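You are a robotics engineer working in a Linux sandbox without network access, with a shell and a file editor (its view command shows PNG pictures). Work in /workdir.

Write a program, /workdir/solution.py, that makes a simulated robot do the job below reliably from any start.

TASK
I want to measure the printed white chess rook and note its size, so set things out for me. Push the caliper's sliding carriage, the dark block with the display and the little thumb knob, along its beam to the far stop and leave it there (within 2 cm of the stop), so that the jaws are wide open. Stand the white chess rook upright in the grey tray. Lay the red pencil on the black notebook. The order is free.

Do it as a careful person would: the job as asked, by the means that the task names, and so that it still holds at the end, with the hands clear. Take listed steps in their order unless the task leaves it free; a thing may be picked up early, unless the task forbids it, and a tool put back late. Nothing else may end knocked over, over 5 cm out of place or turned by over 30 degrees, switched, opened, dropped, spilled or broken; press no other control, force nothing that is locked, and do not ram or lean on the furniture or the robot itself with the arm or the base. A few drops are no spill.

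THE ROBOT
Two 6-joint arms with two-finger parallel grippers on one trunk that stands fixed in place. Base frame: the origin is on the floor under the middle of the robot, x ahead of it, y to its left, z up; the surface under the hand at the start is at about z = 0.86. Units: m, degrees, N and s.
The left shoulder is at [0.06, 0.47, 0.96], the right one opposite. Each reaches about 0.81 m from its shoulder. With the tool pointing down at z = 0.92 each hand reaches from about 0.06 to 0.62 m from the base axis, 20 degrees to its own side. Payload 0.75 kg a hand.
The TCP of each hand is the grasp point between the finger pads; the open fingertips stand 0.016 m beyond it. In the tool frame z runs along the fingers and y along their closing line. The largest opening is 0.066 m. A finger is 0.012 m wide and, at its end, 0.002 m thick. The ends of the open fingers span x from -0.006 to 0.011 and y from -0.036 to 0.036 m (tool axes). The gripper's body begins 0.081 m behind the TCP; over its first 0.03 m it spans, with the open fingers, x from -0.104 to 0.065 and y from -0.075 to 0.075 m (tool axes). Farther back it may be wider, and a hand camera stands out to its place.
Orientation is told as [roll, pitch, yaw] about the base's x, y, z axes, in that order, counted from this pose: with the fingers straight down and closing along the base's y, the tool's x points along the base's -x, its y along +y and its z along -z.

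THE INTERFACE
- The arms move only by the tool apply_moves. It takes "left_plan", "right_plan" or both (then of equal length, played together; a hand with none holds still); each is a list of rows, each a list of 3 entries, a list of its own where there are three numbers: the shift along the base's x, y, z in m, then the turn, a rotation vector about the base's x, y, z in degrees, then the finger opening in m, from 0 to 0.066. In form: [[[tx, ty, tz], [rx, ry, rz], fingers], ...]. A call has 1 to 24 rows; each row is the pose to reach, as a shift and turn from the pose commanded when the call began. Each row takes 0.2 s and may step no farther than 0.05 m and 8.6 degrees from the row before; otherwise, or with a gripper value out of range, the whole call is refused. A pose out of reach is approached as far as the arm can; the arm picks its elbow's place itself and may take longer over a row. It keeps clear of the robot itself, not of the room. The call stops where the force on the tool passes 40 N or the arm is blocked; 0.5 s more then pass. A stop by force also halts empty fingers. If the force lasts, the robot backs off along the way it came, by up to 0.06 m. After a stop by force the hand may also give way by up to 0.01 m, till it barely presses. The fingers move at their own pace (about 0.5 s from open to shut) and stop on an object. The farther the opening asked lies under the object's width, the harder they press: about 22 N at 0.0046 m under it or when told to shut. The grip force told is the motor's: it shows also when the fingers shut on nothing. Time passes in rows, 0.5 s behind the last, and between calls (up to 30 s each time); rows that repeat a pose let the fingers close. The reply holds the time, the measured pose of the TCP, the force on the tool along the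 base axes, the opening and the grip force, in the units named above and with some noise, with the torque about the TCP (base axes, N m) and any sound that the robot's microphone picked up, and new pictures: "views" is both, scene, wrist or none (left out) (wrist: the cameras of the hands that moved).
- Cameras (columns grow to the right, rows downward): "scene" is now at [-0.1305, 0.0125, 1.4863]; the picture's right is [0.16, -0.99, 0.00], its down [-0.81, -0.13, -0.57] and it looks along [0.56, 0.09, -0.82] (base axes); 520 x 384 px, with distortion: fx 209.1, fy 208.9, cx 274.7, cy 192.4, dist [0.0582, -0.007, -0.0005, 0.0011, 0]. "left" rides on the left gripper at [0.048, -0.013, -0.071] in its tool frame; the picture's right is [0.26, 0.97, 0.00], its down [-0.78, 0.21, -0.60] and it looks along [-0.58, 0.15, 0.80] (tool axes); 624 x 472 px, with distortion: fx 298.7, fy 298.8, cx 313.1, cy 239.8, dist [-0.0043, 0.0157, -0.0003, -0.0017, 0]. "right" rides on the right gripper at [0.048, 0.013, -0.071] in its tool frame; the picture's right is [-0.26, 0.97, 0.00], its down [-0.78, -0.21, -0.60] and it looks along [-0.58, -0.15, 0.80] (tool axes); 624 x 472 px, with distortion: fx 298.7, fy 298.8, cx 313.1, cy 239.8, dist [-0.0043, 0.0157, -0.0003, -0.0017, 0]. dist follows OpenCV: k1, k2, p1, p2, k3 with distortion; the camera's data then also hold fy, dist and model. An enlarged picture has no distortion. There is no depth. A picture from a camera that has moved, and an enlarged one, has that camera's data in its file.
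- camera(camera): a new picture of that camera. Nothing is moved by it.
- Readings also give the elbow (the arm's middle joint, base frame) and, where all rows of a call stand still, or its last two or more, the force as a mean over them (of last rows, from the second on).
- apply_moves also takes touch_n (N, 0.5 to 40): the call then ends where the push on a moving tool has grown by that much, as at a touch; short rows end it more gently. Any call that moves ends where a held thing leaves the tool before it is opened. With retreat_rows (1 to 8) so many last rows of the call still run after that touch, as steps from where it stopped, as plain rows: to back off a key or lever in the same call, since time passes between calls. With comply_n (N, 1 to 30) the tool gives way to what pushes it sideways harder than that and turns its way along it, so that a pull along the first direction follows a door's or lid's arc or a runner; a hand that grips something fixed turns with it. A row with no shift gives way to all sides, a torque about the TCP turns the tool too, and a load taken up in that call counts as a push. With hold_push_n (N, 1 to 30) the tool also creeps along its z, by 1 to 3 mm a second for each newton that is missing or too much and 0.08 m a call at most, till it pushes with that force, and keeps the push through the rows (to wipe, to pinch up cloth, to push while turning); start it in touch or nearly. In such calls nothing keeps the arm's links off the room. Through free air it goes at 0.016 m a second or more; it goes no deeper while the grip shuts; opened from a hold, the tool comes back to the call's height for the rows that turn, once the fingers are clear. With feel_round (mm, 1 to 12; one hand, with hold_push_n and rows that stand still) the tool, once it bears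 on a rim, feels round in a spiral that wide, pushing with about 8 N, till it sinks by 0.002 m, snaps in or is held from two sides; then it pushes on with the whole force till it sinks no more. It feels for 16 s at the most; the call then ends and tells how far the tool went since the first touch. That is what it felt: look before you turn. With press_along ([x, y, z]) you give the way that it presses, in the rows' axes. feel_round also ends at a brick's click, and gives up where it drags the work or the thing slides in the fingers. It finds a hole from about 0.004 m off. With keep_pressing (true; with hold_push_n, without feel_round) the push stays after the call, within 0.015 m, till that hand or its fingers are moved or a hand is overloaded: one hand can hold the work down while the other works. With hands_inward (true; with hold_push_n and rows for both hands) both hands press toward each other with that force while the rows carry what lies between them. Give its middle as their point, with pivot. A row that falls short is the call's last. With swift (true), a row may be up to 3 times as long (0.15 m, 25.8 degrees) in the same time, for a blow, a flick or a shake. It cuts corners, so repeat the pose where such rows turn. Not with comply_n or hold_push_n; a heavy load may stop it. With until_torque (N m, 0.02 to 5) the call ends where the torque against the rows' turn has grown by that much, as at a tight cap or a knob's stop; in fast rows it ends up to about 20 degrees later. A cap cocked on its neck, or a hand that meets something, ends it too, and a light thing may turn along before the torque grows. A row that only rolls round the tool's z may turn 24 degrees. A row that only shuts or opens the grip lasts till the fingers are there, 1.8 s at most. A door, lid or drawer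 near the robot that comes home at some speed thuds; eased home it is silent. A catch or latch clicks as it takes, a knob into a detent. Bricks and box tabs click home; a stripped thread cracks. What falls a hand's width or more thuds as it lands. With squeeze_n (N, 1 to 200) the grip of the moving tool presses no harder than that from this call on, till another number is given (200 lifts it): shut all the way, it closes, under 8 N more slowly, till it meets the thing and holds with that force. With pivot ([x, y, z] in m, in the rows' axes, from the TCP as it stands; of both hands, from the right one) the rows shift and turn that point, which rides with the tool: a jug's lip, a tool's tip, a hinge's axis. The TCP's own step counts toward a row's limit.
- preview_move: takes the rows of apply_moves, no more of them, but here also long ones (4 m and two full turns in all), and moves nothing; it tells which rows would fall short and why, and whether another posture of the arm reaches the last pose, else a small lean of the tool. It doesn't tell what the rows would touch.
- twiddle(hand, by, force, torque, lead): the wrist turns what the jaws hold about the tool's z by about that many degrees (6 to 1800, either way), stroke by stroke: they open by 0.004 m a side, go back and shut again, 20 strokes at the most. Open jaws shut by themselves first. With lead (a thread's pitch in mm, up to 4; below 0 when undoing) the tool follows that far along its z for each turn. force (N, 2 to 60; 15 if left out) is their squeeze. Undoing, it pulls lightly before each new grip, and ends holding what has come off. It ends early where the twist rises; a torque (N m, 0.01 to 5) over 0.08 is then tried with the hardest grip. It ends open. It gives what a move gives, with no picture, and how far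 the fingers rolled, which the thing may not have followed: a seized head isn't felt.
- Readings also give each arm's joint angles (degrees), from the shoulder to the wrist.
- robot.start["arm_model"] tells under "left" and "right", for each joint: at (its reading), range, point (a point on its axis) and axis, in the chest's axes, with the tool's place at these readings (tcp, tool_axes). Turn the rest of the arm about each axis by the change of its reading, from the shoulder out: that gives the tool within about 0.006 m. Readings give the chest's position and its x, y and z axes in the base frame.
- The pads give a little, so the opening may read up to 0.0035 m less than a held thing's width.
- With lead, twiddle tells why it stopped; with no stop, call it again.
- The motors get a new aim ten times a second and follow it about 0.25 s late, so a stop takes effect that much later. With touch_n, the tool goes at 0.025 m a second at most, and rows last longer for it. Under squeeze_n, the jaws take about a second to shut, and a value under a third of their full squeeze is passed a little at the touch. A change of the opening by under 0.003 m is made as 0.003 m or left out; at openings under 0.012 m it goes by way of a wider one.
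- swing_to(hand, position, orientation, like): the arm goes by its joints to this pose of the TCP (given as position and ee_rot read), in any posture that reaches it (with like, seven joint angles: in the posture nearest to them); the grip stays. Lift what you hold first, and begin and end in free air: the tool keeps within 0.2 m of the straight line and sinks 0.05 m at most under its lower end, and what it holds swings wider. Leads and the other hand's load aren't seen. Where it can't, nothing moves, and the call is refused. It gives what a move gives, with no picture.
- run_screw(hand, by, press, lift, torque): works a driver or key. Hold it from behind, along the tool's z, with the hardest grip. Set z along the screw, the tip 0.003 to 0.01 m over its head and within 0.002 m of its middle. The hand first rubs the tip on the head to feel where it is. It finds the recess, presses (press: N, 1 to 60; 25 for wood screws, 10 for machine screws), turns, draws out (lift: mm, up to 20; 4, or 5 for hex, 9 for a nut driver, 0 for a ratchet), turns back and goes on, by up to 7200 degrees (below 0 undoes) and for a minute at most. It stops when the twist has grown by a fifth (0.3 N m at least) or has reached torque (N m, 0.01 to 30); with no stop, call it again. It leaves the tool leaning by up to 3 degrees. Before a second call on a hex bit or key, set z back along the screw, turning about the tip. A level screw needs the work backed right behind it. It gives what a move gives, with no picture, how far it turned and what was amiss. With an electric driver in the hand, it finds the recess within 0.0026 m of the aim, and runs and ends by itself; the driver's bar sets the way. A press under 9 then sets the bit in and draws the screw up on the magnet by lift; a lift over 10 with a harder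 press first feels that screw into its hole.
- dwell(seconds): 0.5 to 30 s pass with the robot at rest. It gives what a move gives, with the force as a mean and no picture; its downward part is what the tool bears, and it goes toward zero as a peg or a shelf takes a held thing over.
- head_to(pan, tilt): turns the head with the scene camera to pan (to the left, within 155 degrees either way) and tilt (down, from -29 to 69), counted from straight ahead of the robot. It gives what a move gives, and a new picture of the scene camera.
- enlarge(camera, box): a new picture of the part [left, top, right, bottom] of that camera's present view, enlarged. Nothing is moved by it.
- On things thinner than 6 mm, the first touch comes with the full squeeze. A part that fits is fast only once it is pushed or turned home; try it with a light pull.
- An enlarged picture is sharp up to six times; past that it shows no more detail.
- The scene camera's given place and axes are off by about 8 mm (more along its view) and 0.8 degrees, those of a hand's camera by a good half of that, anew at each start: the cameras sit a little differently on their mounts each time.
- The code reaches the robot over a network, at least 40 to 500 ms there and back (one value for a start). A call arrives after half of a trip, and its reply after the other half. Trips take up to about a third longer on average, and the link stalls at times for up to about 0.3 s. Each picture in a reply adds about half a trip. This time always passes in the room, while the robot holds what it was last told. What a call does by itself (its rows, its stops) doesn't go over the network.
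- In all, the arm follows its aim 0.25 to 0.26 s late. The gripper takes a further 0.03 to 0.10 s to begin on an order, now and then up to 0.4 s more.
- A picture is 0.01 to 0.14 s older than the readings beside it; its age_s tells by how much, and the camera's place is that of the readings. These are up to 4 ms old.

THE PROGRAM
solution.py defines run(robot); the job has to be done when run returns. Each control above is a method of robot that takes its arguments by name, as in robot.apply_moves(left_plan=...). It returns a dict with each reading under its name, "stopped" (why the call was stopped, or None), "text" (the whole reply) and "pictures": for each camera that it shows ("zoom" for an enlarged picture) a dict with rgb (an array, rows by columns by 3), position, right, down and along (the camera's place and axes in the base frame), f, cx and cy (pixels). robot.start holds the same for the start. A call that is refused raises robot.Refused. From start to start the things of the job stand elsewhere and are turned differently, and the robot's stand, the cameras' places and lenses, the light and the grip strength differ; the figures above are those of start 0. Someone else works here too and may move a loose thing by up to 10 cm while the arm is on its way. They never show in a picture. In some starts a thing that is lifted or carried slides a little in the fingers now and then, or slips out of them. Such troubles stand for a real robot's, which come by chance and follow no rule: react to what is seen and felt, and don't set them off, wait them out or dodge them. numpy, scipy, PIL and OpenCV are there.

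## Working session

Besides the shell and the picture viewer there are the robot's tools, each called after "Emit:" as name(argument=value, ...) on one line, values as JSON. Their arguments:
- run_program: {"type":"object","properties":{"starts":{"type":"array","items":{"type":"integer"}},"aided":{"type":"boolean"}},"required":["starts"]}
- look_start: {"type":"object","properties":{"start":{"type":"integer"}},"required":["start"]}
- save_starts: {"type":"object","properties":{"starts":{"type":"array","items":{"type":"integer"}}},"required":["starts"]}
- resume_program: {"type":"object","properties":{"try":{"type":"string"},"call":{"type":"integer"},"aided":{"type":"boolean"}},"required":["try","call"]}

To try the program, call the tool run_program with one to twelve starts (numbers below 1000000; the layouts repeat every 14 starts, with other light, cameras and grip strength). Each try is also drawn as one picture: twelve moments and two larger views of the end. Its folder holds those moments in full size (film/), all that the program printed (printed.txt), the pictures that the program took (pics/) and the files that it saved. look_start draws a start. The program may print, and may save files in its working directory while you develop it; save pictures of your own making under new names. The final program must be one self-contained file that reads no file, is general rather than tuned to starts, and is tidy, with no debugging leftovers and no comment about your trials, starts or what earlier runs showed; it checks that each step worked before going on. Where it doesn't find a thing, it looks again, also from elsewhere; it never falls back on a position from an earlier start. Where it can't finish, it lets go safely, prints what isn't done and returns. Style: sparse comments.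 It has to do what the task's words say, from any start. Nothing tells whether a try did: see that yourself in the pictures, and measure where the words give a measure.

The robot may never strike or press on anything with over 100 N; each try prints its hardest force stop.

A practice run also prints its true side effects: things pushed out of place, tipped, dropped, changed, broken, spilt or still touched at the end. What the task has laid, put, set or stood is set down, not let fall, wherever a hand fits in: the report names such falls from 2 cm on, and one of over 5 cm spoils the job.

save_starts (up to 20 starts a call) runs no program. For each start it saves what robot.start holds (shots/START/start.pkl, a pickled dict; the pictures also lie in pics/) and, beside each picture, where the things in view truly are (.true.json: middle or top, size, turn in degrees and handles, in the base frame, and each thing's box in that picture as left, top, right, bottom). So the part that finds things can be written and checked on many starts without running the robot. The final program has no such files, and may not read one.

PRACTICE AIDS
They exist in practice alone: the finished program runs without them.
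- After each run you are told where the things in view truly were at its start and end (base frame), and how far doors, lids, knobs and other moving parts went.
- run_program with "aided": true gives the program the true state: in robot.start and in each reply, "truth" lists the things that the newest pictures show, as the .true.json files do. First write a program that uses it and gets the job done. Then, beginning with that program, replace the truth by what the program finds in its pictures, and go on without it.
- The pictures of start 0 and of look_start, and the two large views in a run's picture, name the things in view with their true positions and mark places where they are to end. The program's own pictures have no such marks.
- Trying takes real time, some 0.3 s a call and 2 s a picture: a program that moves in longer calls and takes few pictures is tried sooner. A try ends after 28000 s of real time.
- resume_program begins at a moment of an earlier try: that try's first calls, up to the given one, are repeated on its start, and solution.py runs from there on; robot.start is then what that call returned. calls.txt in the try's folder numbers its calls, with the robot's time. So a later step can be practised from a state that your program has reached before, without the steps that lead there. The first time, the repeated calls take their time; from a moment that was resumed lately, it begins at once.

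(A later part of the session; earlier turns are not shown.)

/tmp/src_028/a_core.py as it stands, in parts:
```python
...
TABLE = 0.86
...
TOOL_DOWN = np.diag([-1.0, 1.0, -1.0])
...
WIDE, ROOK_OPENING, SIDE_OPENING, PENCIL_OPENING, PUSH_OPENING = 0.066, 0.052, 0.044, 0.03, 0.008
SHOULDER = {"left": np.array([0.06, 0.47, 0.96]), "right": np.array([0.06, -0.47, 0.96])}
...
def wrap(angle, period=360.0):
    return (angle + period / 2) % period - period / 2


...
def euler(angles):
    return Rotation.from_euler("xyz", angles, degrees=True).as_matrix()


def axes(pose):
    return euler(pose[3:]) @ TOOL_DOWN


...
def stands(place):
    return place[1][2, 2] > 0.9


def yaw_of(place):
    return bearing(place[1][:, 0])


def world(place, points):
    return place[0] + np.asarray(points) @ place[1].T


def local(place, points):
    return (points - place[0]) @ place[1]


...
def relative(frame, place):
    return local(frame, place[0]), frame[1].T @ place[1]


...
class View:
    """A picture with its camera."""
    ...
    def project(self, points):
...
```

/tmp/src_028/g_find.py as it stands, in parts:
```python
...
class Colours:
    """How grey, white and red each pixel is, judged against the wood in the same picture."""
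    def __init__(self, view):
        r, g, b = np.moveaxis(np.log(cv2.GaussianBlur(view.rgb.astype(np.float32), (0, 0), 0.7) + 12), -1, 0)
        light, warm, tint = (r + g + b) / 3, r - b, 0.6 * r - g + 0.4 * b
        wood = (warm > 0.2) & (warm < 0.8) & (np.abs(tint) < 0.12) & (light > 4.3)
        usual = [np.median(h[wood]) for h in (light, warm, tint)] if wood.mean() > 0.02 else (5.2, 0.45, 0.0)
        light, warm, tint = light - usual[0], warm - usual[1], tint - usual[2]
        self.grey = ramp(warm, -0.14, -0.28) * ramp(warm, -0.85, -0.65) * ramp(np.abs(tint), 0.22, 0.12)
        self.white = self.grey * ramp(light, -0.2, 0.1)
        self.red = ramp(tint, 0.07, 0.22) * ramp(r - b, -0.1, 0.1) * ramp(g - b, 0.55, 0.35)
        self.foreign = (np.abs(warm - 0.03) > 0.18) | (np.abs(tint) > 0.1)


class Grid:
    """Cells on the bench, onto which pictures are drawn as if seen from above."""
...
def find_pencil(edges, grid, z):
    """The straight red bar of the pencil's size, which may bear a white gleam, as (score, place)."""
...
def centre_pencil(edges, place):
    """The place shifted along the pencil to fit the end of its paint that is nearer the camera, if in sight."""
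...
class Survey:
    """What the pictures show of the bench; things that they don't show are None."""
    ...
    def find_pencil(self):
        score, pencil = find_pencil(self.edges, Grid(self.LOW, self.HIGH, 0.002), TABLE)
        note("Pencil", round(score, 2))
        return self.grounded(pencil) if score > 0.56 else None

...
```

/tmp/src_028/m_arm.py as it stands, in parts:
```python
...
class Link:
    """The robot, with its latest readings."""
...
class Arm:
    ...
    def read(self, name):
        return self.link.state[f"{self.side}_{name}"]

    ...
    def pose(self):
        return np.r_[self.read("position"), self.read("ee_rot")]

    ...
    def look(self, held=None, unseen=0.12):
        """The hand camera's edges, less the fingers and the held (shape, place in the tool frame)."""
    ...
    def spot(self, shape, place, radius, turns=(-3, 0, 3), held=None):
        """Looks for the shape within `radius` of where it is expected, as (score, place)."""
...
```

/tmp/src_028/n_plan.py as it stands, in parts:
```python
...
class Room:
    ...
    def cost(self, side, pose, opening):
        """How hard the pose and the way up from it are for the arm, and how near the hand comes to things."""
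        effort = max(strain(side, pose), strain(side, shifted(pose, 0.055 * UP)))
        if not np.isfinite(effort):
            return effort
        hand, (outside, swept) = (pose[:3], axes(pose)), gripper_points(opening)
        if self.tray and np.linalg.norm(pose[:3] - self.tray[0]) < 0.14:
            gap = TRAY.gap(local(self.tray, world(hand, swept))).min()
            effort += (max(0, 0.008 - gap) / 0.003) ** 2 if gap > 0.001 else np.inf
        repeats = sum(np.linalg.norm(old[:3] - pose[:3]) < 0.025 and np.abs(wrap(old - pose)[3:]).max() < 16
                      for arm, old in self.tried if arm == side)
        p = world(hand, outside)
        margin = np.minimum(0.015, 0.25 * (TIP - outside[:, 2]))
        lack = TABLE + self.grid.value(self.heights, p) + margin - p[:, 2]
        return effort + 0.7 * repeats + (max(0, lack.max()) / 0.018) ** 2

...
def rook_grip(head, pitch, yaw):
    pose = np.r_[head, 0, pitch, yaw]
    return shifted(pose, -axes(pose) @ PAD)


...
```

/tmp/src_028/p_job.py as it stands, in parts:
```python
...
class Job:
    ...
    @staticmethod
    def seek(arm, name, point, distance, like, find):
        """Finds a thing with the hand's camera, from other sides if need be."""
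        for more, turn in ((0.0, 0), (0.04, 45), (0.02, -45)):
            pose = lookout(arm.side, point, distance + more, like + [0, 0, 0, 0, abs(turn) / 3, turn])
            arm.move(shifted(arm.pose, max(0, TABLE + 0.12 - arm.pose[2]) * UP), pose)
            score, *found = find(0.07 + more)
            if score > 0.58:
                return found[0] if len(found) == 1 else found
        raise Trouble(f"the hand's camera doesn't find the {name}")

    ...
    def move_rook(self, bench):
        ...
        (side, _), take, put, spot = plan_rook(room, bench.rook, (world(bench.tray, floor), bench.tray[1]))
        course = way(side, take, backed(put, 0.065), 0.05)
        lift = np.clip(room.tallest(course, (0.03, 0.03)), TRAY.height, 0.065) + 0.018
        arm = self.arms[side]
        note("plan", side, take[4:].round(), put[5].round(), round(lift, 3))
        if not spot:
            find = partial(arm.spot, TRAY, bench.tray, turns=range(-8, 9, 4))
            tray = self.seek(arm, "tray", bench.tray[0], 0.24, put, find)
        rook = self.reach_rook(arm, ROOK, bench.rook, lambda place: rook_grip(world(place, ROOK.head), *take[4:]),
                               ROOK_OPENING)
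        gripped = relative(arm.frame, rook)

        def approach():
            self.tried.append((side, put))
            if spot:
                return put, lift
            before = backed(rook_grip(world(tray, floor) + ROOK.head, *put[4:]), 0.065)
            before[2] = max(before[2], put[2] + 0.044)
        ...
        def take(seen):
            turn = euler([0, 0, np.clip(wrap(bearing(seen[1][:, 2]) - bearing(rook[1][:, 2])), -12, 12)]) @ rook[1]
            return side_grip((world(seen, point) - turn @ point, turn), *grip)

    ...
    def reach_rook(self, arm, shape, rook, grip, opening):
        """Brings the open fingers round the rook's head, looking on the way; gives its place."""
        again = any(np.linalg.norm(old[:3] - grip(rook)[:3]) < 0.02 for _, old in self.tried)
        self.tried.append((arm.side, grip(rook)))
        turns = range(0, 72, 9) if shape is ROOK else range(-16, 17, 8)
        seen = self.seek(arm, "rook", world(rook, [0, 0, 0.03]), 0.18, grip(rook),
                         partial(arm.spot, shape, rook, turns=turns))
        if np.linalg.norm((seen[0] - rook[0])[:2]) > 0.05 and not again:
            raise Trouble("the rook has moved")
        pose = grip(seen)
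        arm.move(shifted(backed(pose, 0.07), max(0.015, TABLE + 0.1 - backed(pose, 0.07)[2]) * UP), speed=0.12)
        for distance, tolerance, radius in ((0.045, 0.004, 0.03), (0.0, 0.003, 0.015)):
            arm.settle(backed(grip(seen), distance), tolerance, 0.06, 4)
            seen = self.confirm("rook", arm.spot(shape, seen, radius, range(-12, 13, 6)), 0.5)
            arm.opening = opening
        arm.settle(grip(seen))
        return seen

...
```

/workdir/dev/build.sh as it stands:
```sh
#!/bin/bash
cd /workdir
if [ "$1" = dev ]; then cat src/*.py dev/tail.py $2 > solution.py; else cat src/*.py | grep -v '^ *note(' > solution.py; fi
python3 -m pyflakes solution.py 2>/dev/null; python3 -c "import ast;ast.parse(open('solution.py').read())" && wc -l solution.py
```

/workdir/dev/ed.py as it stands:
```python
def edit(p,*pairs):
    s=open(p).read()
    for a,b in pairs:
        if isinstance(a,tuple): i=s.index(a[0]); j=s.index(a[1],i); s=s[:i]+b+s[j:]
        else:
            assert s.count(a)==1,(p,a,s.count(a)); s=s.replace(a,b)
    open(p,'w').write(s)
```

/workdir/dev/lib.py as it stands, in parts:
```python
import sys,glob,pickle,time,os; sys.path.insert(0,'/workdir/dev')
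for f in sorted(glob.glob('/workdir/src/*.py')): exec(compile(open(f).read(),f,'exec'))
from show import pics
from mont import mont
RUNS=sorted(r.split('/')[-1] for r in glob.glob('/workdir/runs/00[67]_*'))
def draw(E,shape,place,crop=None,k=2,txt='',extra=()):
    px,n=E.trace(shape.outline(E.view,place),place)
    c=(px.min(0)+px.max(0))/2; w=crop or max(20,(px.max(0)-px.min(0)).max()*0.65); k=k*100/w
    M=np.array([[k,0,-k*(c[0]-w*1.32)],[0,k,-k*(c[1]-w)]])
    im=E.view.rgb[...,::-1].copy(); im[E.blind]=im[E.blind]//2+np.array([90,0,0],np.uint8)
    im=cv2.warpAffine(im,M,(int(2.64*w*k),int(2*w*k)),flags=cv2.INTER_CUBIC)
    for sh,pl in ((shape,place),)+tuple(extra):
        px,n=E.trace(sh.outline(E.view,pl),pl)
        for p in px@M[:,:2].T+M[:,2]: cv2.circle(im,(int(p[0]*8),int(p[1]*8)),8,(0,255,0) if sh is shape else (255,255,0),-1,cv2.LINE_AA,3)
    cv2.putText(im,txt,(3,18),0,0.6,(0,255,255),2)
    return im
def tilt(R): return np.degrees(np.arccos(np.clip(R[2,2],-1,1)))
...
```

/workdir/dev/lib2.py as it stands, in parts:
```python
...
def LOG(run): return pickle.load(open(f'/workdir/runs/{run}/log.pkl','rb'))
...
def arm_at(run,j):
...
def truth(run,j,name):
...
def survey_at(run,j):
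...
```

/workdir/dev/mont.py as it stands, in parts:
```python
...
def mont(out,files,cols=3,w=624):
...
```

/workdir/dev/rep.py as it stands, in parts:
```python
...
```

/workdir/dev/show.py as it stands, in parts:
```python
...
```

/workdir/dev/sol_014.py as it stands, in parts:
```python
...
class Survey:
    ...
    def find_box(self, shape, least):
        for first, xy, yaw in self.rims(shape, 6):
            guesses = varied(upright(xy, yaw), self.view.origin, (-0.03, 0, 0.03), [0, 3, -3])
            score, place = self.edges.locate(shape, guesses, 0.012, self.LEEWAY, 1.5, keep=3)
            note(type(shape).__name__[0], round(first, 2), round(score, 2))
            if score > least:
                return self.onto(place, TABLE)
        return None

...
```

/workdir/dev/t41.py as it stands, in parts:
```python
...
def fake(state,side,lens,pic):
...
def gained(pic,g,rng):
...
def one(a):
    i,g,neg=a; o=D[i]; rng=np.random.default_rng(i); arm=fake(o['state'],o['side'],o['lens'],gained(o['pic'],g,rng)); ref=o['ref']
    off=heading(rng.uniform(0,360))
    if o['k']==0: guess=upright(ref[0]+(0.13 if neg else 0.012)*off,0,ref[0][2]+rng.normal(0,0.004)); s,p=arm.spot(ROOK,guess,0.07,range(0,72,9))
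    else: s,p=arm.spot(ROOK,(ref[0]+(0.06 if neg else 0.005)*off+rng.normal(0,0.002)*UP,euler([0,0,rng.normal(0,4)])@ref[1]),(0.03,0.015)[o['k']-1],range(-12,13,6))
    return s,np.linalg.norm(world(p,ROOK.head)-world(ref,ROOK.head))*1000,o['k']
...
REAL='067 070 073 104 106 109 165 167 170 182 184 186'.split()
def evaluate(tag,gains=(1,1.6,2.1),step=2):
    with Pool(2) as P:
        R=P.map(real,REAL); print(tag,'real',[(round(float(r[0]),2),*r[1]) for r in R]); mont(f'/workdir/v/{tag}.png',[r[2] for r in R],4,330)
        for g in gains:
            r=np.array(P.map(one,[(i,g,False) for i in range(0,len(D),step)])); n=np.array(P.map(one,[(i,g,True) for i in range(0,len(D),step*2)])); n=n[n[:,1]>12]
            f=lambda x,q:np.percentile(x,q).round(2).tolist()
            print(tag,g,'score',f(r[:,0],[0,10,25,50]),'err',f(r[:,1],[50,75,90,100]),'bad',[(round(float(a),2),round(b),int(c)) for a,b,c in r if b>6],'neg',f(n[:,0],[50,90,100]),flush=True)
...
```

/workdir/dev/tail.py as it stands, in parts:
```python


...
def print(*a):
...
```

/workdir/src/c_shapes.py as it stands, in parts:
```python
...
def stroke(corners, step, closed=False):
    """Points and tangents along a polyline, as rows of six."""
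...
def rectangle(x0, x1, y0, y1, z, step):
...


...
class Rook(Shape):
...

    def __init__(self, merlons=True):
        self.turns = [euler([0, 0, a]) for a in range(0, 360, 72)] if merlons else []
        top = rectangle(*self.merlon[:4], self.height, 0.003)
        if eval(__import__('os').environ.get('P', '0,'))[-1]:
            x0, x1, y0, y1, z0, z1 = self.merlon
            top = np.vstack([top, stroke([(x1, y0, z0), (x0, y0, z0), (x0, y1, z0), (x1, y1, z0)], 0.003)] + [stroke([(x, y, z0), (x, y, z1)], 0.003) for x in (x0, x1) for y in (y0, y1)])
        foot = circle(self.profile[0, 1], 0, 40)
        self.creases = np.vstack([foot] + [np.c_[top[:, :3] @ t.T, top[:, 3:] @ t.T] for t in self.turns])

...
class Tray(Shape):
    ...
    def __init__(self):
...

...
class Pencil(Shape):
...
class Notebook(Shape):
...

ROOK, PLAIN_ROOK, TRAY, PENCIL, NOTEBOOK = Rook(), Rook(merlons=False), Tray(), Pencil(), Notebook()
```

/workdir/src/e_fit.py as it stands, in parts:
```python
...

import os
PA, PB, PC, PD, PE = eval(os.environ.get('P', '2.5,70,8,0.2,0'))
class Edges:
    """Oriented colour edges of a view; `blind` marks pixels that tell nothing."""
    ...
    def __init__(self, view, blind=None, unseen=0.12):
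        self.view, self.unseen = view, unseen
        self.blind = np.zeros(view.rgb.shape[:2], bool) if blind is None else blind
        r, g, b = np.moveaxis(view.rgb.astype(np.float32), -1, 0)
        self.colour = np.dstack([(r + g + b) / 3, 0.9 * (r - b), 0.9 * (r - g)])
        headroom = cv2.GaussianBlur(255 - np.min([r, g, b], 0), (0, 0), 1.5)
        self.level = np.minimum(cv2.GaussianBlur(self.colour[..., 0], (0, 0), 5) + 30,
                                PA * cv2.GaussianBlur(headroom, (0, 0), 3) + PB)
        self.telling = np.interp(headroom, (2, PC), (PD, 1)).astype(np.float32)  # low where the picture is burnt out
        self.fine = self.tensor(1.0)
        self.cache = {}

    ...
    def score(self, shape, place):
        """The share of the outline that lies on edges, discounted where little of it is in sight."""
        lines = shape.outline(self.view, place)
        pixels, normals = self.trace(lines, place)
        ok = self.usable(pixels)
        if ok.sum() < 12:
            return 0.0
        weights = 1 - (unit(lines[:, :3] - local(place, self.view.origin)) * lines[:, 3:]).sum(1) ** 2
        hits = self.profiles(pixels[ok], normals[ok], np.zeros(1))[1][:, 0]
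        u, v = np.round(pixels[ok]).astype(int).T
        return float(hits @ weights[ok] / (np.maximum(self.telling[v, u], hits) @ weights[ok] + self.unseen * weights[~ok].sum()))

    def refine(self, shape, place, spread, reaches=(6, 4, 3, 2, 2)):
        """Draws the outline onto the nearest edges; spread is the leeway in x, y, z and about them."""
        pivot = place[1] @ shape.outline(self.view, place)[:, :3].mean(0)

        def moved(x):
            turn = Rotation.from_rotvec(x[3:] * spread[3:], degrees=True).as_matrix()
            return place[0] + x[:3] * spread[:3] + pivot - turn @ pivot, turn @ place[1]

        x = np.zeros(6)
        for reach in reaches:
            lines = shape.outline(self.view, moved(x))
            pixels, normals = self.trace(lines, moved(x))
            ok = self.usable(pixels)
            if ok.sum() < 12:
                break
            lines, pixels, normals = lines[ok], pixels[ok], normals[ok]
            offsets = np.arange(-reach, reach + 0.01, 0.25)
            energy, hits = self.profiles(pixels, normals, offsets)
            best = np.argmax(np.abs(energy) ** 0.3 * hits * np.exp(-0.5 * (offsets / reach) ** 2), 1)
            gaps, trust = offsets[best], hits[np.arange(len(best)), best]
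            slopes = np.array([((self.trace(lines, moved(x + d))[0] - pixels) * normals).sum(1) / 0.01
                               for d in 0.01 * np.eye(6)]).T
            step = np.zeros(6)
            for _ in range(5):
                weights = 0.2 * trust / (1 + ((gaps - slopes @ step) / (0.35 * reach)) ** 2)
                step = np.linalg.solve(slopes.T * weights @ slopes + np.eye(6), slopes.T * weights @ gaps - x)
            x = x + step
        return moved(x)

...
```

View /workdir/v/v2.png

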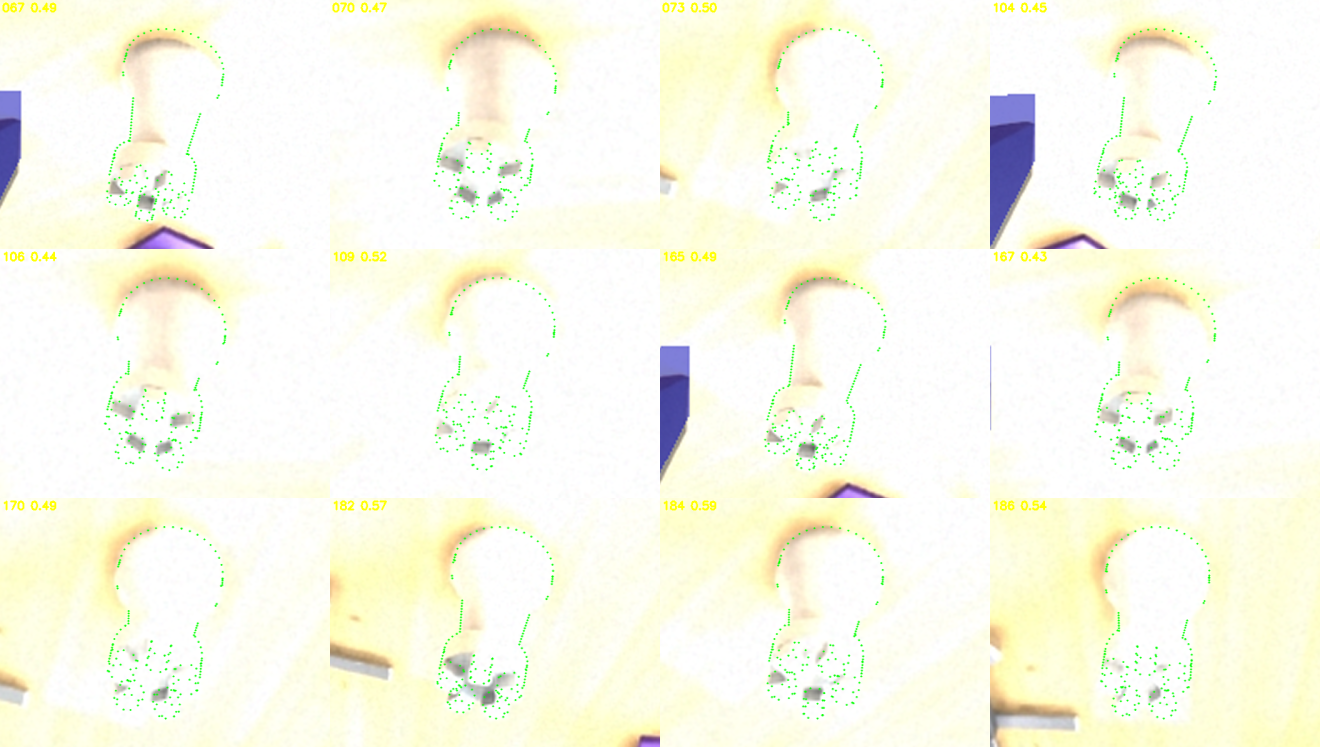

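```bash
cd /workdir/dev; export OMP_NUM_THREADS=1 OPENBLAS_NUM_THREADS=1; for p in 2.5,70,8,0.08,1 2.5,70,16,0.1,1 1.5,45,10,0.1,1 1.5,100,16,0.1,1; do echo $p; P=$p python3 t41.py v3 '(2.1,)'; done; P=2.5,70,8,0.2,1 python3 t41.py v3 '(1,1.6)' | tail -2
```

```text
2.5,70,8,0.08,1
v3 real [(0.52, -1, 2, 9), (0.49, 10, -2, 4), (0.53, 9, -1, 2), (0.39, 12, 8, 12), (0.22, 16, -41, 2), (0.58, 12, -6, -3), (0.5, 0, 4, 9), (0.46, -1, 4, 16), (0.52, 7, 58, -6), (0.58, 6, -1, -1), (0.61, 9, -1, 4), (0.57, 8, 0, -1)]
v3 2.1 score [0.28, 0.46, 0.51, 0.61] err [1.44, 2.94, 5.35, 49.37] bad [(0.28, 49, 0), (0.44, 44, 0), (0.51, 6, 0), (0.45, 9, 1), (0.55, 7, 0)] neg [0.27, 0.36, 0.47]
2.5,70,16,0.1,1
v3 real [(0.57, -2, 2, 10), (0.54, 11, -2, 3), (0.57, 9, -1, 2), (0.44, 12, 8, 12), (0.29, 9, -33, 21), (0.64, 12, -6, -3), (0.55, 0, 4, 9), (0.5, -1, 4, 16), (0.45, -11, 70, 1), (0.63, 6, -1, -1), (0.69, 9, -1, 5), (0.62, 8, 0, -1)]
v3 2.1 score [0.31, 0.54, 0.58, 0.65] err [1.51, 2.86, 5.07, 49.37] bad [(0.31, 49, 0), (0.56, 6, 0), (0.51, 9, 1), (0.63, 8, 0)] neg [0.28, 0.41, 0.51]
1.5,45,10,0.1,1
v3 real [(0.58, -2, 2, 10), (0.53, 10, -2, 4), (0.58, 9, -1, 3), (0.44, 5, -36, 12), (0.34, 10, -28, 11), (0.64, 12, -5, -3), (0.54, 0, 4, 9), (0.51, 0, 4, 15), (0.48, -11, 70, 0), (0.64, 6, -2, -1), (0.67, 9, -1, 5), (0.66, 9, -17, -27)]
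v3 2.1 score [0.48, 0.52, 0.57, 0.65] err [1.58, 2.72, 5.37, 33.19] bad [(0.48, 33, 0), (0.51, 8, 1), (0.58, 6, 0), (0.62, 7, 0), (0.51, 9, 0)] neg [0.28, 0.41, 0.47]
1.5,100,16,0.1,1
v3 real [(0.57, -1, 1, 9), (0.53, 11, -2, 3), (0.56, 9, -1, 2), (0.52, 0, -1, 8), (0.26, 8, -33, 22), (0.63, 11, -4, -1), (0.54, 0, 4, 9), (0.49, 0, 4, 15), (0.41, -11, 71, 2), (0.63, 6, -1, -1), (0.68, 9, -1, 5), (0.6, 8, 0, 1)]
v3 2.1 score [0.31, 0.53, 0.57, 0.65] err [1.74, 2.84, 4.42, 49.07] bad [(0.31, 49, 0), (0.5, 9, 1), (0.61, 8, 0)] neg [0.29, 0.41, 0.47]
v3 1 score [0.61, 0.66, 0.67, 0.7] err [0.17, 0.3, 0.45, 1.91] bad [] neg [0.19, 0.37, 0.45]
v3 1.6 score [0.51, 0.58, 0.62, 0.67] err [0.62, 1.05, 2.01, 2.29] bad [] neg [0.19, 0.33, 0.43]
```

```bash
cd /workdir/dev; export OMP_NUM_THREADS=1 OPENBLAS_NUM_THREADS=1; sed -i 's/gains=(1,1.6,2.1),step=2/gains=(1,1.6,2.1),step=int(os.environ.get("S",2))/' t41.py;  for p in 2.5,70,16,0.2,1 2.5,70,24,0.25,1; do echo $p; S=1 P=$p python3 t41.py v3 '(2.1,)'; done; S=1 P=2.5,70,16,0.2,1 python3 t41.py v3 '(1,)' | tail -1
```

```text
2.5,70,16,0.2,1
v3 real [(0.54, -2, 2, 10), (0.51, 11, -2, 3), (0.54, 9, -1, 2), (0.48, 1, 0, 9), (0.48, 15, -3, -3), (0.57, 12, -6, -3), (0.51, 0, 4, 9), (0.47, 1, 4, 14), (0.53, 9, -2, -1), (0.62, 6, -1, -1), (0.66, 9, -1, 5), (0.59, 8, 0, -1)]
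v3 2.1 score [0.24, 0.48, 0.54, 0.62] err [1.49, 3.02, 5.49, 34.6] bad [(0.3, 18, 0), (0.52, 6, 0), (0.49, 11, 0), (0.24, 27, 0), (0.43, 9, 1), (0.42, 9, 0), (0.6, 7, 0), (0.48, 6, 0), (0.54, 6, 0), (0.32, 35, 1)] neg [0.24, 0.36, 0.47]
2.5,70,24,0.25,1
v3 real [(0.55, -2, 2, 10), (0.53, 11, -2, 3), (0.57, 8, 0, 4), (0.49, 15, -9, -3), (0.49, 15, -3, -3), (0.57, 11, -4, -1), (0.54, 4, -4, 4), (0.48, 1, 4, 14), (0.54, 9, -2, -1), (0.64, 6, -1, -1), (0.68, 9, -1, 5), (0.65, 9, -17, -26)]
v3 2.1 score [0.23, 0.49, 0.55, 0.62] err [1.45, 3.14, 5.26, 34.6] bad [(0.31, 18, 0), (0.5, 11, 0), (0.23, 29, 0), (0.42, 9, 1), (0.39, 27, 0), (0.62, 7, 0), (0.5, 6, 0), (0.55, 6, 0), (0.31, 35, 1)] neg [0.24, 0.36, 0.47]
v3 1 score [0.53, 0.65, 0.67, 0.7] err [0.18, 0.31, 0.46, 2.48] bad [] neg [0.16, 0.35, 0.45]
```

```bash
cd /workdir && python3 - <<'E'
import sys,cv2
sys.path.insert(0,'dev')
from mont import mont
L=['083_zoom','085_left','088_left','090_left','120_left','122_left','124_left','127_left','142_left']
ims=[]
for n in L[1:]:
    im=cv2.imread(f'runs/031_start145/pics/{n}.png'); cv2.putText(im,f'{n}',(4,24),0,0.8,(255,0,0),2); ims.append(im)
mont('v/a.png',ims,4,340)
E
```

```text
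(no output)
```

View /workdir/v/a.png

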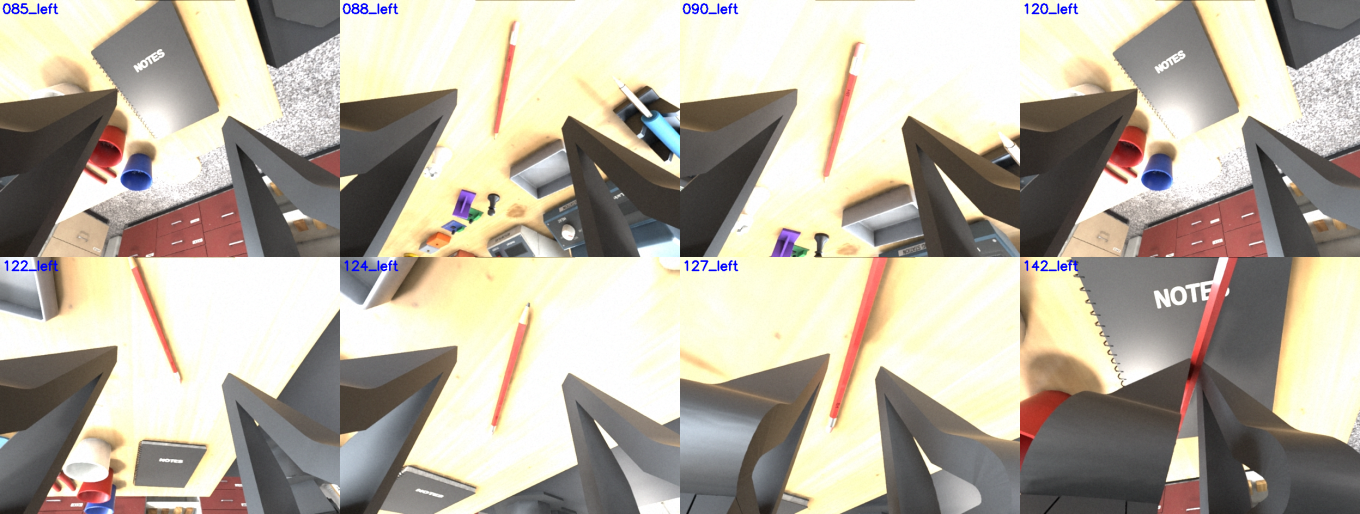

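```bash
cd /workdir/dev && cat > t42.py <<'E'
from t41 import *
def jarm(run,n,side='left',w=0.066):
    j=json.load(open(f'/workdir/runs/{run}/pics/{n}_{side}.json')); j['rgb']=cv2.imread(f'/workdir/runs/{run}/pics/{n}_{side}.png')[...,::-1]
    v=View(j); o=next(o for o in D if o['side']==side); a0=fake(o['state'],side,o['lens'],o['pic']); v0=View(o['pic'])
    cam=relative(a0.frame,(v0.origin,v0.axes)); R=v.axes@cam[1].T; p=v.origin-R@cam[0]
    return fake({side+'_position':p,side+'_ee_rot':Rotation.from_matrix(R@TOOL_DOWN.T).as_euler('xyz',degrees=True),side+'_grip_width':w},side,cam[0],j)
def pen(a):
    run,j,g=a; arm=arm_at(run,j); t=truth(run,j,'pencil'); c=np.array(t['centre']); r=arm.link.reply
    arm.link.reply={'pictures':{arm.side:gained(r['pictures'][arm.side],g,np.random.default_rng(j))}}
    s,p=find_pencil(arm.look(),Grid(c-0.12,c+0.12,0.0015),c[2]-0.004); return s,abs(local(p,c)[1])*1000,abs(wrap(yaw_of(p)-t['yaw'],180))
def sur(a):
    run,j=a; e,_=survey_at(run,j); t=truth(run,j,'pencil'); s,p=find_pencil(e,Grid(Survey.LOW,Survey.HIGH,0.002),TABLE); return s,np.linalg.norm((p[0]-t['centre'])[:2])*1000
if __name__=='__main__':
    for n,w in(('088',.066),('090',.066),('122',.066),('124',.066),('127',.03)):
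        e=jarm('031_start145',n,w=w).look(); c=np.array([0.423,0.145]); s,p=find_pencil(e,Grid(c-0.12,c+0.12,0.0015),TABLE); print(n,round(s,2),p[0].round(3),round(yaw_of(p)),centre_pencil(e,p) is not None)
    import re; J=[]; K=[]
    for d in sorted(glob.glob('/workdir/runs/01[4-79]_*/log.pkl')+glob.glob('/workdir/runs/02[367]_*/log.pkl')):
        run=d.split('/')[-2]; N=open(d[:-7]+'notes.txt').read()
        J+=[(run,int(m.group(1))-1) for m in re.finditer(r'\[(\d+)\] pencil ([0-9.]+)',N) if float(m.group(2))>0.55][:3]
        js=[int(m.group(1))-1 for m in re.finditer(r'\[(\d+)\] Pencil ([0-9.]+)',N)]; K+=[(run,js[0]),(run,js[-1])] if js else []
    with Pool(2) as P:
        for g in (1,2.1):
            r=np.array(P.map(pen,[(*a,g) for a in J],6)); print(g,len(r),np.percentile(r[:,0],[0,2,10,50]).round(2),np.percentile(r[:,1:],[50,90,100],axis=0).round(1).T.tolist())
        r=np.array(P.map(sur,K,4)); print('survey',len(r),np.percentile(r[:,0],[0,2,10,50]).round(2),np.percentile(r[:,1],[50,90,100]).round())
E
export OMP_NUM_THREADS=1 OPENBLAS_NUM_THREADS=1; time P=2.5,70,16,0.2,1 python3 t42.py; cd ..; grep -n "paint = np.max" -B4 -A3 src/g_find.py
```

```text
088 0.81 [0.436 0.142 0.86 ] 119 True
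090 0.52 [0.435 0.14  0.86 ] 119 True
122 0.65 [0.43  0.143 0.86 ] 119 True
124 0.68 [0.424 0.139 0.86 ] 119 True
127 0.78 [0.419 0.151 0.86 ] 119 False
1 105 [0.65 0.7  0.76 0.84] [[3.9, 8.0, 10.9], [1.3, 3.3, 6.5]]
2.1 105 [0.21 0.27 0.38 0.51] [[6.3, 18.4, 46.3], [1.4, 3.6, 17.7]]
survey 74 [0.55 0.62 0.7  0.79] [13. 24. 42.]
85-    """The straight red bar of the pencil's size, which may bear a white gleam, as (score, place)."""
86-    colours = Colours(edges.view)
87-    red, white = (grid.draw(edges.view, np.where(edges.blind, np.nan, c), z + PENCIL.height / 2)
88-                  for c in (colours.red, colours.white))
89:    paint = np.maximum(red, 0.7 * white * (ndimage.maximum_filter(np.nan_to_num(red), int(0.03 / grid.cell)) > 0.4))
90-    score, xy, yaw = grid.bars(np.nan_to_num(paint, nan=0.15), PENCIL.paint, 0.0, 0.009, 3, 1)[0]
91-    weight = np.nan_to_num(paint) * grid.within(grid.xy - xy, yaw, PENCIL.paint + [0, 0.005])
92-    if weight.sum() * grid.cell ** 2 < 1e-4:
real	2m29.467s
user	4m36.833s
sys	0m10.082s
```

```bash
cd /workdir && python3 - <<'E'
import sys; sys.path.insert(0,'dev')
from ed import edit
edit('src/g_find.py',
("""    paint = np.maximum(red, 0.7 * white * (ndimage.maximum_filter(np.nan_to_num(red), int(0.03 / grid.cell)) > 0.4))
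""","""    gleam = ndimage.white_tophat(np.nan_to_num(white), int(0.012 / grid.cell))
    paint = np.maximum(red, 0.7 * gleam * (ndimage.maximum_filter(np.nan_to_num(red), int(0.03 / grid.cell)) > 0.4))
"""),
("""& (light > 4.3)
""","""& (light > 4.3) & (view.rgb[..., 1] < 240)
"""))
E
cd dev; export OMP_NUM_THREADS=1 OPENBLAS_NUM_THREADS=1; time P=2.5,70,16,0.2,1 python3 t42.py
```

```text
088 0.81 [0.437 0.142 0.86 ] 120 True
090 0.73 [0.434 0.139 0.86 ] 119 True
122 0.81 [0.428 0.145 0.86 ] 120 True
124 0.75 [0.423 0.139 0.86 ] 120 True
127 0.69 [0.417 0.154 0.86 ] 119 False
1 105 [0.65 0.7  0.75 0.84] [[3.9, 8.0, 10.9], [1.3, 3.3, 6.5]]
2.1 105 [0.   0.27 0.43 0.66] [[3.7, 8.1, 50.9], [1.5, 3.6, 14.0]]
survey 74 [0.61 0.63 0.71 0.8 ] [13. 24. 42.]
real	2m14.323s
user	4m10.136s
sys	0m8.684s
```

```bash
cd /workdir/dev && cat > t43.py <<'E'
from t42 import *
import re
def pen2(a):
    run,j,g=a; arm=arm_at(run,j); t=truth(run,j,'pencil'); c=np.array(t['centre']); r=arm.link.reply
    arm.link.reply={'pictures':{arm.side:gained(r['pictures'][arm.side],g,np.random.default_rng(j))}}
    e=arm.look(); s,p=find_pencil(e,Grid(c-0.12,c+0.12,0.0015),c[2]-0.004); C=Colours(e.view)
    a=e.view.rgb[...,::-1].copy(); cv2.putText(a,f'{run} {j} {s:.2f}',(4,44),0,1.2,(255,0,0),2)
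    return s,a,(np.dstack([C.white,0*C.red,C.red])*255).astype(np.uint8)
J=[]
for d in sorted(glob.glob('/workdir/runs/01[4-79]_*/log.pkl')+glob.glob('/workdir/runs/02[367]_*/log.pkl')):
    run=d.split('/')[-2]; N=open(d[:-7]+'notes.txt').read()
    J+=[(run,int(m.group(1))-1) for m in re.finditer(r'\[(\d+)\] pencil ([0-9.]+)',N) if float(m.group(2))>0.55][:3]
with Pool(2) as P: R=sorted(P.map(pen2,[(*a,2.1) for a in J],6),key=lambda r:r[0])
print(np.percentile([r[0] for r in R],[0,2,10,25,50]).round(2))
S=R[0:24:4]; mont('/workdir/v/a.png',[r[1] for r in S]+[r[2] for r in S],6,260)
E
export OMP_NUM_THREADS=1 OPENBLAS_NUM_THREADS=1; P=2.5,70,16,0.2,1 python3 t43.py
```

```text
[0.   0.27 0.43 0.53 0.66]
```

View /workdir/v/a.png

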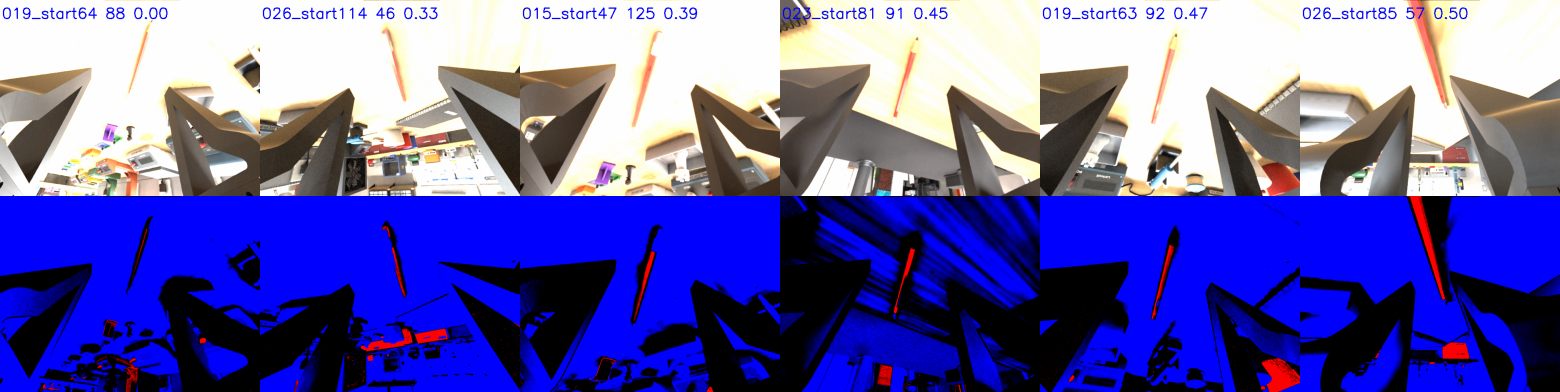

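```bash
cd /workdir && python3 - <<'E'
import sys; sys.path.insert(0,'dev')
from ed import edit
edit('src/e_fit.py',
("import os\nPA, PB, PC, PD, PE = eval(os.environ.get('P', '2.5,70,8,0.2,0'))\n",""),
(("        headroom = cv2.Gauss","        self.fine = self.tensor"),
"""        headroom = cv2.GaussianBlur(255 - np.min([r, g, b], 0), (0, 0), 1.5)
        self.level = np.minimum(cv2.GaussianBlur(self.colour[..., 0], (0, 0), 5) + 30,
                                2.5 * cv2.GaussianBlur(headroom, (0, 0), 3) + 70)
        self.telling = np.interp(headroom, (2, 16), (0.2, 1)).astype(np.float32)  # low where it is burnt out
"""),
(("        return float(hits @ weights[ok] / (np.max","\n\n    def refine"),
"""        possible = np.maximum(self.telling[v, u], hits) @ weights[ok] + self.unseen * weights[~ok].sum()
        return float(hits @ weights[ok] / possible)"""))
edit('src/c_shapes.py',
(("    def __init__(self, merlons=True):","        foot = circle"),
"""    def __init__(self, merlons=True, faces=False):
        self.turns = [euler([0, 0, a]) for a in range(0, 360, 72)] if merlons else []
        x0, x1, y0, y1, z0, z1 = self.merlon
        top = rectangle(x0, x1, y0, y1, z1, 0.003)
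        if faces:  # the merlons' shaded sides show even in glare
            posts = [stroke([(x, y, z0), (x, y, z1)], 0.003) for x in (x0, x1) for y in (y0, y1)]
            top = np.vstack([top, stroke([(x1, y0, z0), (x0, y0, z0), (x0, y1, z0), (x1, y1, z0)], 0.003), *posts])
"""),
("ROOK, PLAIN_ROOK, TRAY, PENCIL, NOTEBOOK = Rook(), Rook(merlons=False), Tray(), Pencil(), Notebook()",
 "ROOK, PLAIN_ROOK, NEAR_ROOK = Rook(), Rook(merlons=False), Rook(faces=True)\nTRAY, PENCIL, NOTEBOOK = Tray(), Pencil(), Notebook()"))
E
cd dev; sed -i 's/arm.spot(ROOK/arm.spot(NEAR_ROOK/g' t41.py; cat > t44.py <<'E'
from t41 import *
with Pool(2) as P:
    for g in (1,2.1):
        r=np.array(P.map(one,[(i,g,False) for i in range(len(D))])); n=np.array(P.map(one,[(i,g,True) for i in range(len(D))])); n=n[n[:,1]>12]
        for k in range(3): print(g,k,'pos',np.sort(r[(r[:,2]==k)&(r[:,1]<12),0])[:7].round(2),'neg',np.sort(n[n[:,2]==k,0])[-5:].round(2),'wrong',r[(r[:,2]==k)&(r[:,1]>=12),0].round(2),'err',np.percentile(r[r[:,2]==k,1],[50,90]).round(1))
E
export OMP_NUM_THREADS=1 OPENBLAS_NUM_THREADS=1; time python3 t44.py
```

```text
1 0 pos [0.53 0.57 0.61 0.62 0.62 0.63 0.65] neg [0.37 0.37 0.39 0.43 0.45] wrong [] err [0.3 0.7]
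1 1 pos [0.58 0.63 0.63 0.65 0.66 0.67 0.67] neg [0.38 0.38 0.39 0.39 0.43] wrong [] err [0.2 0.4]
1 2 pos [0.63 0.65 0.65 0.66 0.67 0.67 0.67] neg [0.28 0.3  0.31 0.32 0.33] wrong [] err [0.2 0.3]
2.1 0 pos [0.42 0.46 0.46 0.47 0.48 0.49 0.49] neg [0.4  0.4  0.42 0.44 0.47] wrong [0.3  0.24] err [2.8 7.8]
2.1 1 pos [0.43 0.44 0.47 0.48 0.5  0.51 0.53] neg [0.35 0.37 0.37 0.38 0.39] wrong [0.32] err [1.8 4.2]
2.1 2 pos [0.53 0.54 0.6  0.61 0.62 0.62 0.63] neg [0.34 0.34 0.37 0.43 0.45] wrong [] err [0.4 1.1]
real	5m56.467s
user	11m18.:00s
sys	0m11.032s
```

```bash
cd /workdir && python3 - <<'E'
import sys; sys.path.insert(0,'dev')
from ed import edit
edit('src/p_job.py',
("def seek(arm, name, point, distance, like, find):","def seek(arm, name, point, distance, like, find, least=0.58):"),
("            if score > 0.58:\n","            if score > least:\n"),
("""        rook = self.reach_rook(arm, ROOK, bench.rook, lambda place: rook_grip(world(place, ROOK.head), *take[4:]),
                               ROOK_OPENING)""","""        rook = self.reach_rook(arm, NEAR_ROOK, bench.rook, lambda place: rook_grip(world(place, ROOK.head), *take[4:]),
                               ROOK_OPENING)"""),
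("        turns = range(0, 72, 9) if shape is ROOK else range(-16, 17, 8)\n",
 "        turns, afar, close = (range(0, 72, 9), 0.5, 0.46) if stands(rook) else (range(-16, 17, 8), 0.58, 0.5)\n"),
("partial(arm.spot, shape, rook, turns=turns))","partial(arm.spot, shape, rook, turns=turns), afar)"),
("arm.spot(shape, seen, radius, range(-12, 13, 6)), 0.5)","arm.spot(shape, seen, radius, range(-12, 13, 6)), close)"))
edit('src/n_plan.py',
("""        repeats = sum(np.linalg.norm(old[:3] - pose[:3]) < 0.025 and np.abs(wrap(old - pose)[3:]).max() < 16
                      for arm, old in self.tried if arm == side)
""","""        repeats = sum(0.9 if np.abs(wrap(old - pose)[3:]).max() < 16 else 0.3 for arm, old in self.tried
                      if arm == side and np.linalg.norm(old[:3] - pose[:3]) < 0.025)
"""),
("return effort + 0.7 * repeats +","return effort + repeats +"))
E
cat > dev/glare.py <<'E'


_GAIN, _RNG, _plain = {}, np.random.default_rng(0), Link.call
def _glaring(self, name, **kw):
    r = _plain(self, name, **kw)
    side = kw.get("camera")
    if side in SHOULDER:
        for p in r["pictures"].values():
            g = _GAIN.setdefault(side, 258 / np.median(self.robot.start["pictures"][side]["rgb"][:150].min(-1)))
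            im = np.minimum(cv2.GaussianBlur(np.asarray(p["rgb"], np.float32), (0, 0), 0.6) * g, 255)
            p["rgb"] = np.clip(im + _RNG.normal(0, 2.2, im.shape), 0, 255).astype(np.uint8)
    return r
Link.call = _glaring
E
dev/build.sh dev; python3 dev/lint.py; cat > dev/t45.py <<'E'
from lib2 import *
import lib,re
from multiprocessing import Pool
lib.note=lambda *a:None
def sur(a):
    run,j=a; b=Survey(*survey_at(run,j)); out=[]
    for n,t in (('notebook','notebook'),('tray','parts tray'),('pencil','pencil'),('rook','chess rook')):
        p=getattr(b,n); out.append(999 if p is None else np.linalg.norm((p[0]-truth(run,j,t)['centre'])[:2])*1000)
    return out+[999 if b.caliper is None else abs(b.slid-0.06)*1000]
K=[]
for d in sorted(glob.glob('/workdir/runs/01[4-79]_*/log.pkl')+glob.glob('/workdir/runs/02[367]_*/log.pkl')):
    run=d.split('/')[-2]; L=LOG(run); js=[j for j,l in enumerate(L) if l[0]=='head_to']; K+=[(run,js[0]+3),(run,js[-1]+3)] if js else []
with Pool(2) as P: r=np.array(P.map(sur,K,2))
print(len(r),np.percentile(r,[0,50,90,100],axis=0).round(),[(k,x.round().tolist()) for k,x in zip(K,r) if x[:4].max()>45 or x[4]>100])
E
cd dev; export OMP_NUM_THREADS=1 OPENBLAS_NUM_THREADS=1; time python3 t45.py
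```

```text
1501 solution.py
unused local limbs ['eye']
unused import numpy
unused import pickle
max len 120 True False
74 [[  2.   1.   3.   1.  57.]
 [ 14.  14.  12.  14.  57.]
 [ 23.  24.  22.  24.  60.]
 [ 28. 999.  33.  27.  60.]] [(('017_start57', 211), [10.0, 999.0, 9.0, 8.0, 57.0])]
real	6m42.229s
user	12m50.744s
sys	0m7.549s
```

```bash
cd /workdir/dev; cat > /tmp/t.py <<'E'
import sys; sys.path.insert(0,'/workdir/dev')
from lib2 import *
e,z=survey_at('017_start57',211); b=Survey(e,z); print(b.tray is not None)
import re; print([l for l in open('/workdir/runs/017_start57/notes.txt') if re.match(r'\[2[01]\d\] T ',l)], truth('017_start57',211,'parts tray')['centre'])
import lib
for f in sorted(glob.glob('/tmp/src_028/*.py')): exec(compile(open(f).read(),f,'exec'),lib.__dict__)
e2=lib.Edges(e.view,e.blind,1.0); print(lib.Survey(e2,z).tray is not None)
u=e.view.project(truth('017_start57',211,'parts tray')['centre']).astype(int); cv2.imwrite('/workdir/v/a.png',cv2.resize(e.view.rgb[max(0,u[1]-70):u[1]+70,u[0]-110:u[0]+110,::-1],None,fx=2,fy=2))
E
python3 /tmp/t.py
```

```text
N 0.4 0.75 T 0.14 0.52 T 0.12 0.38 T 0.11 0.53 T 0.1 0.46 T 0.09 0.39 T 0.09 0.29 Caliper [(0.81, 0.77), (0.55, 0.44), (0.51, 0.42)] Pencil 0.61 Rook 0.78 False
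['[202] T 0.09 0.55\n', '[202] T 0.08 0.46\n', '[202] T 0.06 0.47\n', '[202] T 0.05 0.55\n', '[202] T 0.04 0.35\n', '[202] T 0.04 0.53\n', '[206] T 0.17 0.59\n', '[206] T 0.15 0.59\n', '[206] T 0.14 0.72\n', '[206] T 0.12 0.45\n', '[206] T 0.1 0.57\n', '[206] T 0.08 0.38\n', '[212] T 0.14 0.52\n', '[212] T 0.12 0.38\n', '[212] T 0.11 0.53\n', '[212] T 0.1 0.46\n', '[212] T 0.09 0.39\n', '[212] T 0.09 0.29\n', '[215] T 0.14 0.5\n', '[215] T 0.13 0.49\n', '[215] T 0.09 0.44\n', '[215] T 0.08 0.61\n', '[215] T 0.08 0.43\n', '[215] T 0.08 0.54\n', '[219] T 0.4 0.74\n'] [0.255, 0.281, 0.905]
N 0.4 0.75 T 0.14 0.52 T 0.12 0.38 T 0.11 0.53 T 0.1 0.46 T 0.09 0.39 T 0.09 0.29 Caliper [(0.81, 0.77), (0.55, 0.44), (0.51, 0.42)] Pencil 0.55 Rook 0.78 False
```

Emit:
run_program(starts=[145], aided=true)

```text
start 145: the program ran to its end; ended at 240 s after 132 calls; force stops 0; side effects: none; picture: runs/033_start145/film.png
truly, at the start (base frame, m): caliper slider middle [0.323, -0.209, 0.868], slid to 0.0 (shut 0.0, open 0.12); chess rook middle [0.407, -0.031, 0.884], turned -48.0 degrees; parts tray top [0.582, 0.075, 0.864], turned -99.0 degrees; pencil middle [0.423, 0.145, 0.864], turned -63.0 degrees; notebook middle [0.379, 0.492, 0.866], turned 176.0 degrees; caliper middle [0.34, -0.145, 0.862], turned 90.0 degrees; corner bracket middle [0.515, -0.13, 0.88], turned 106.0 degrees; chess pawn middle [0.565, -0.085, 0.882], turned -55.0 degrees; tinned lamp board middle [0.565, -0.2, 0.866], turned -86.0 degrees; bearing drawer middle [0.394, -0.055, 0.715], slid to 0.0 (shut 0.0, open 0.336); parts tray middle [0.582, 0.075, 0.874], turned -99.0 degrees; pasted sensor board middle [0.565, -0.3, 0.866], turned -96.0 degrees; soldering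 iron middle [0.591, 0.25, 0.899], turned -90.0 degrees; kit cup middle [0.545, 0.42, 0.888], turned 90.0 degrees; soldering iron rest middle [0.625, 0.25, 0.883], turned -90.0 degrees
truly, at the end (base frame, m): caliper slider middle [0.327, -0.084, 0.868], slid to 0.12 (shut 0.0, open 0.12); chess rook middle [0.587, 0.078, 0.888], turned -52.0 degrees; parts tray top [0.583, 0.074, 0.864], turned -99.0 degrees; pencil middle [0.367, 0.492, 0.877], turned 61.0 degrees; notebook middle [0.379, 0.492, 0.866], turned 176.0 degrees; mug middle [0.35, -0.632, 0.907], turned 90.0 degrees; screw cup middle [0.545, 0.63, 0.89], turned 90.0 degrees; nut cup middle [0.545, 0.53, 0.89], turned 90.0 degrees
truly, parts that move: caliper slider slides from 0 (shut) to 120 (open) mm: 0 at the start, 0 to 120 on the way, 120 at the end; bearing drawer slides from 0 (shut) to 336 (open) mm: 0 at the start, 0 to 0 on the way, 0 at the end; reflow plate power switch turns from 0 (shut) to 44 (open) degrees: -0 at the start, -0 to -0 on the way, -0 at the end; pulley drawer slides from 0 (shut) to 336 (open) mm: 0 at the start, 0 to 0 on the way, 0 at the end; soldering station heat dial turns from 0 (shut) to 120 (open) degrees: 0 at the start, 0 to 0 on the way, 0 at the end; soldering station power switch turns from 0 (shut) to 44 (open) degrees: -0 at the start, -0 to -0 on the way, -0 at the end; hand tool drawer slides from 0 (shut) to 336 (open) mm: 0 at the start, 0 to 0 on the way, 0 at the end; fume extractor fan turns from 0 (shut) to 360 (open) degrees: 0 at the start, 0 to 0 on the way, 0 at the end
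All done.
```

```bash
cd /workdir; ls runs | tail -4; python3 dev/rep.py 033 'spot|held|pencil|PRINT'; dev/build.sh dev dev/glare.py; tail -15 solution.py
```

```text
031_start145
031_start146
031_start147
033_start145
runs/033_start145 [54] spot Tray 0.86 [5 -12 5];[56] spot Rook 0.51 [3 -12 8];[60] spot Rook 0.6 [4 -10 -6];[63] spot Rook 0.71 [-4 0 1];[74] held 0.57 [-1 -1 2] 9;[75] spot Tray 0.79 [4 -3 -4];[93] spot Notebook 0.76 [-10 0 5];[95] pencil 0.76 [7 -11 0];[97] pencil 0.73 [-3 -2 0];[101] pencil 0.69 [3 -15 0];[117] spot Notebook 0.55 [9 -5 -4];[133] PRINT All done.
1514 solution.py
        open("notes.txt", "w").write("\n".join(_NOTES) + "\n")
        _pickle.dump(_LOG, open("log.pkl", "wb"))


_GAIN, _RNG, _plain = {}, np.random.default_rng(0), Link.call
def _glaring(self, name, **kw):
    r = _plain(self, name, **kw)
    side = kw.get("camera")
    if side in SHOULDER:
        for p in r["pictures"].values():
            g = _GAIN.setdefault(side, 258 / np.median(self.robot.start["pictures"][side]["rgb"][:150].min(-1)))
            im = np.minimum(cv2.GaussianBlur(np.asarray(p["rgb"], np.float32), (0, 0), 0.6) * g, 255)
            p["rgb"] = np.clip(im + _RNG.normal(0, 2.2, im.shape), 0, 255).astype(np.uint8)
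    return r
Link.call = _glaring
```

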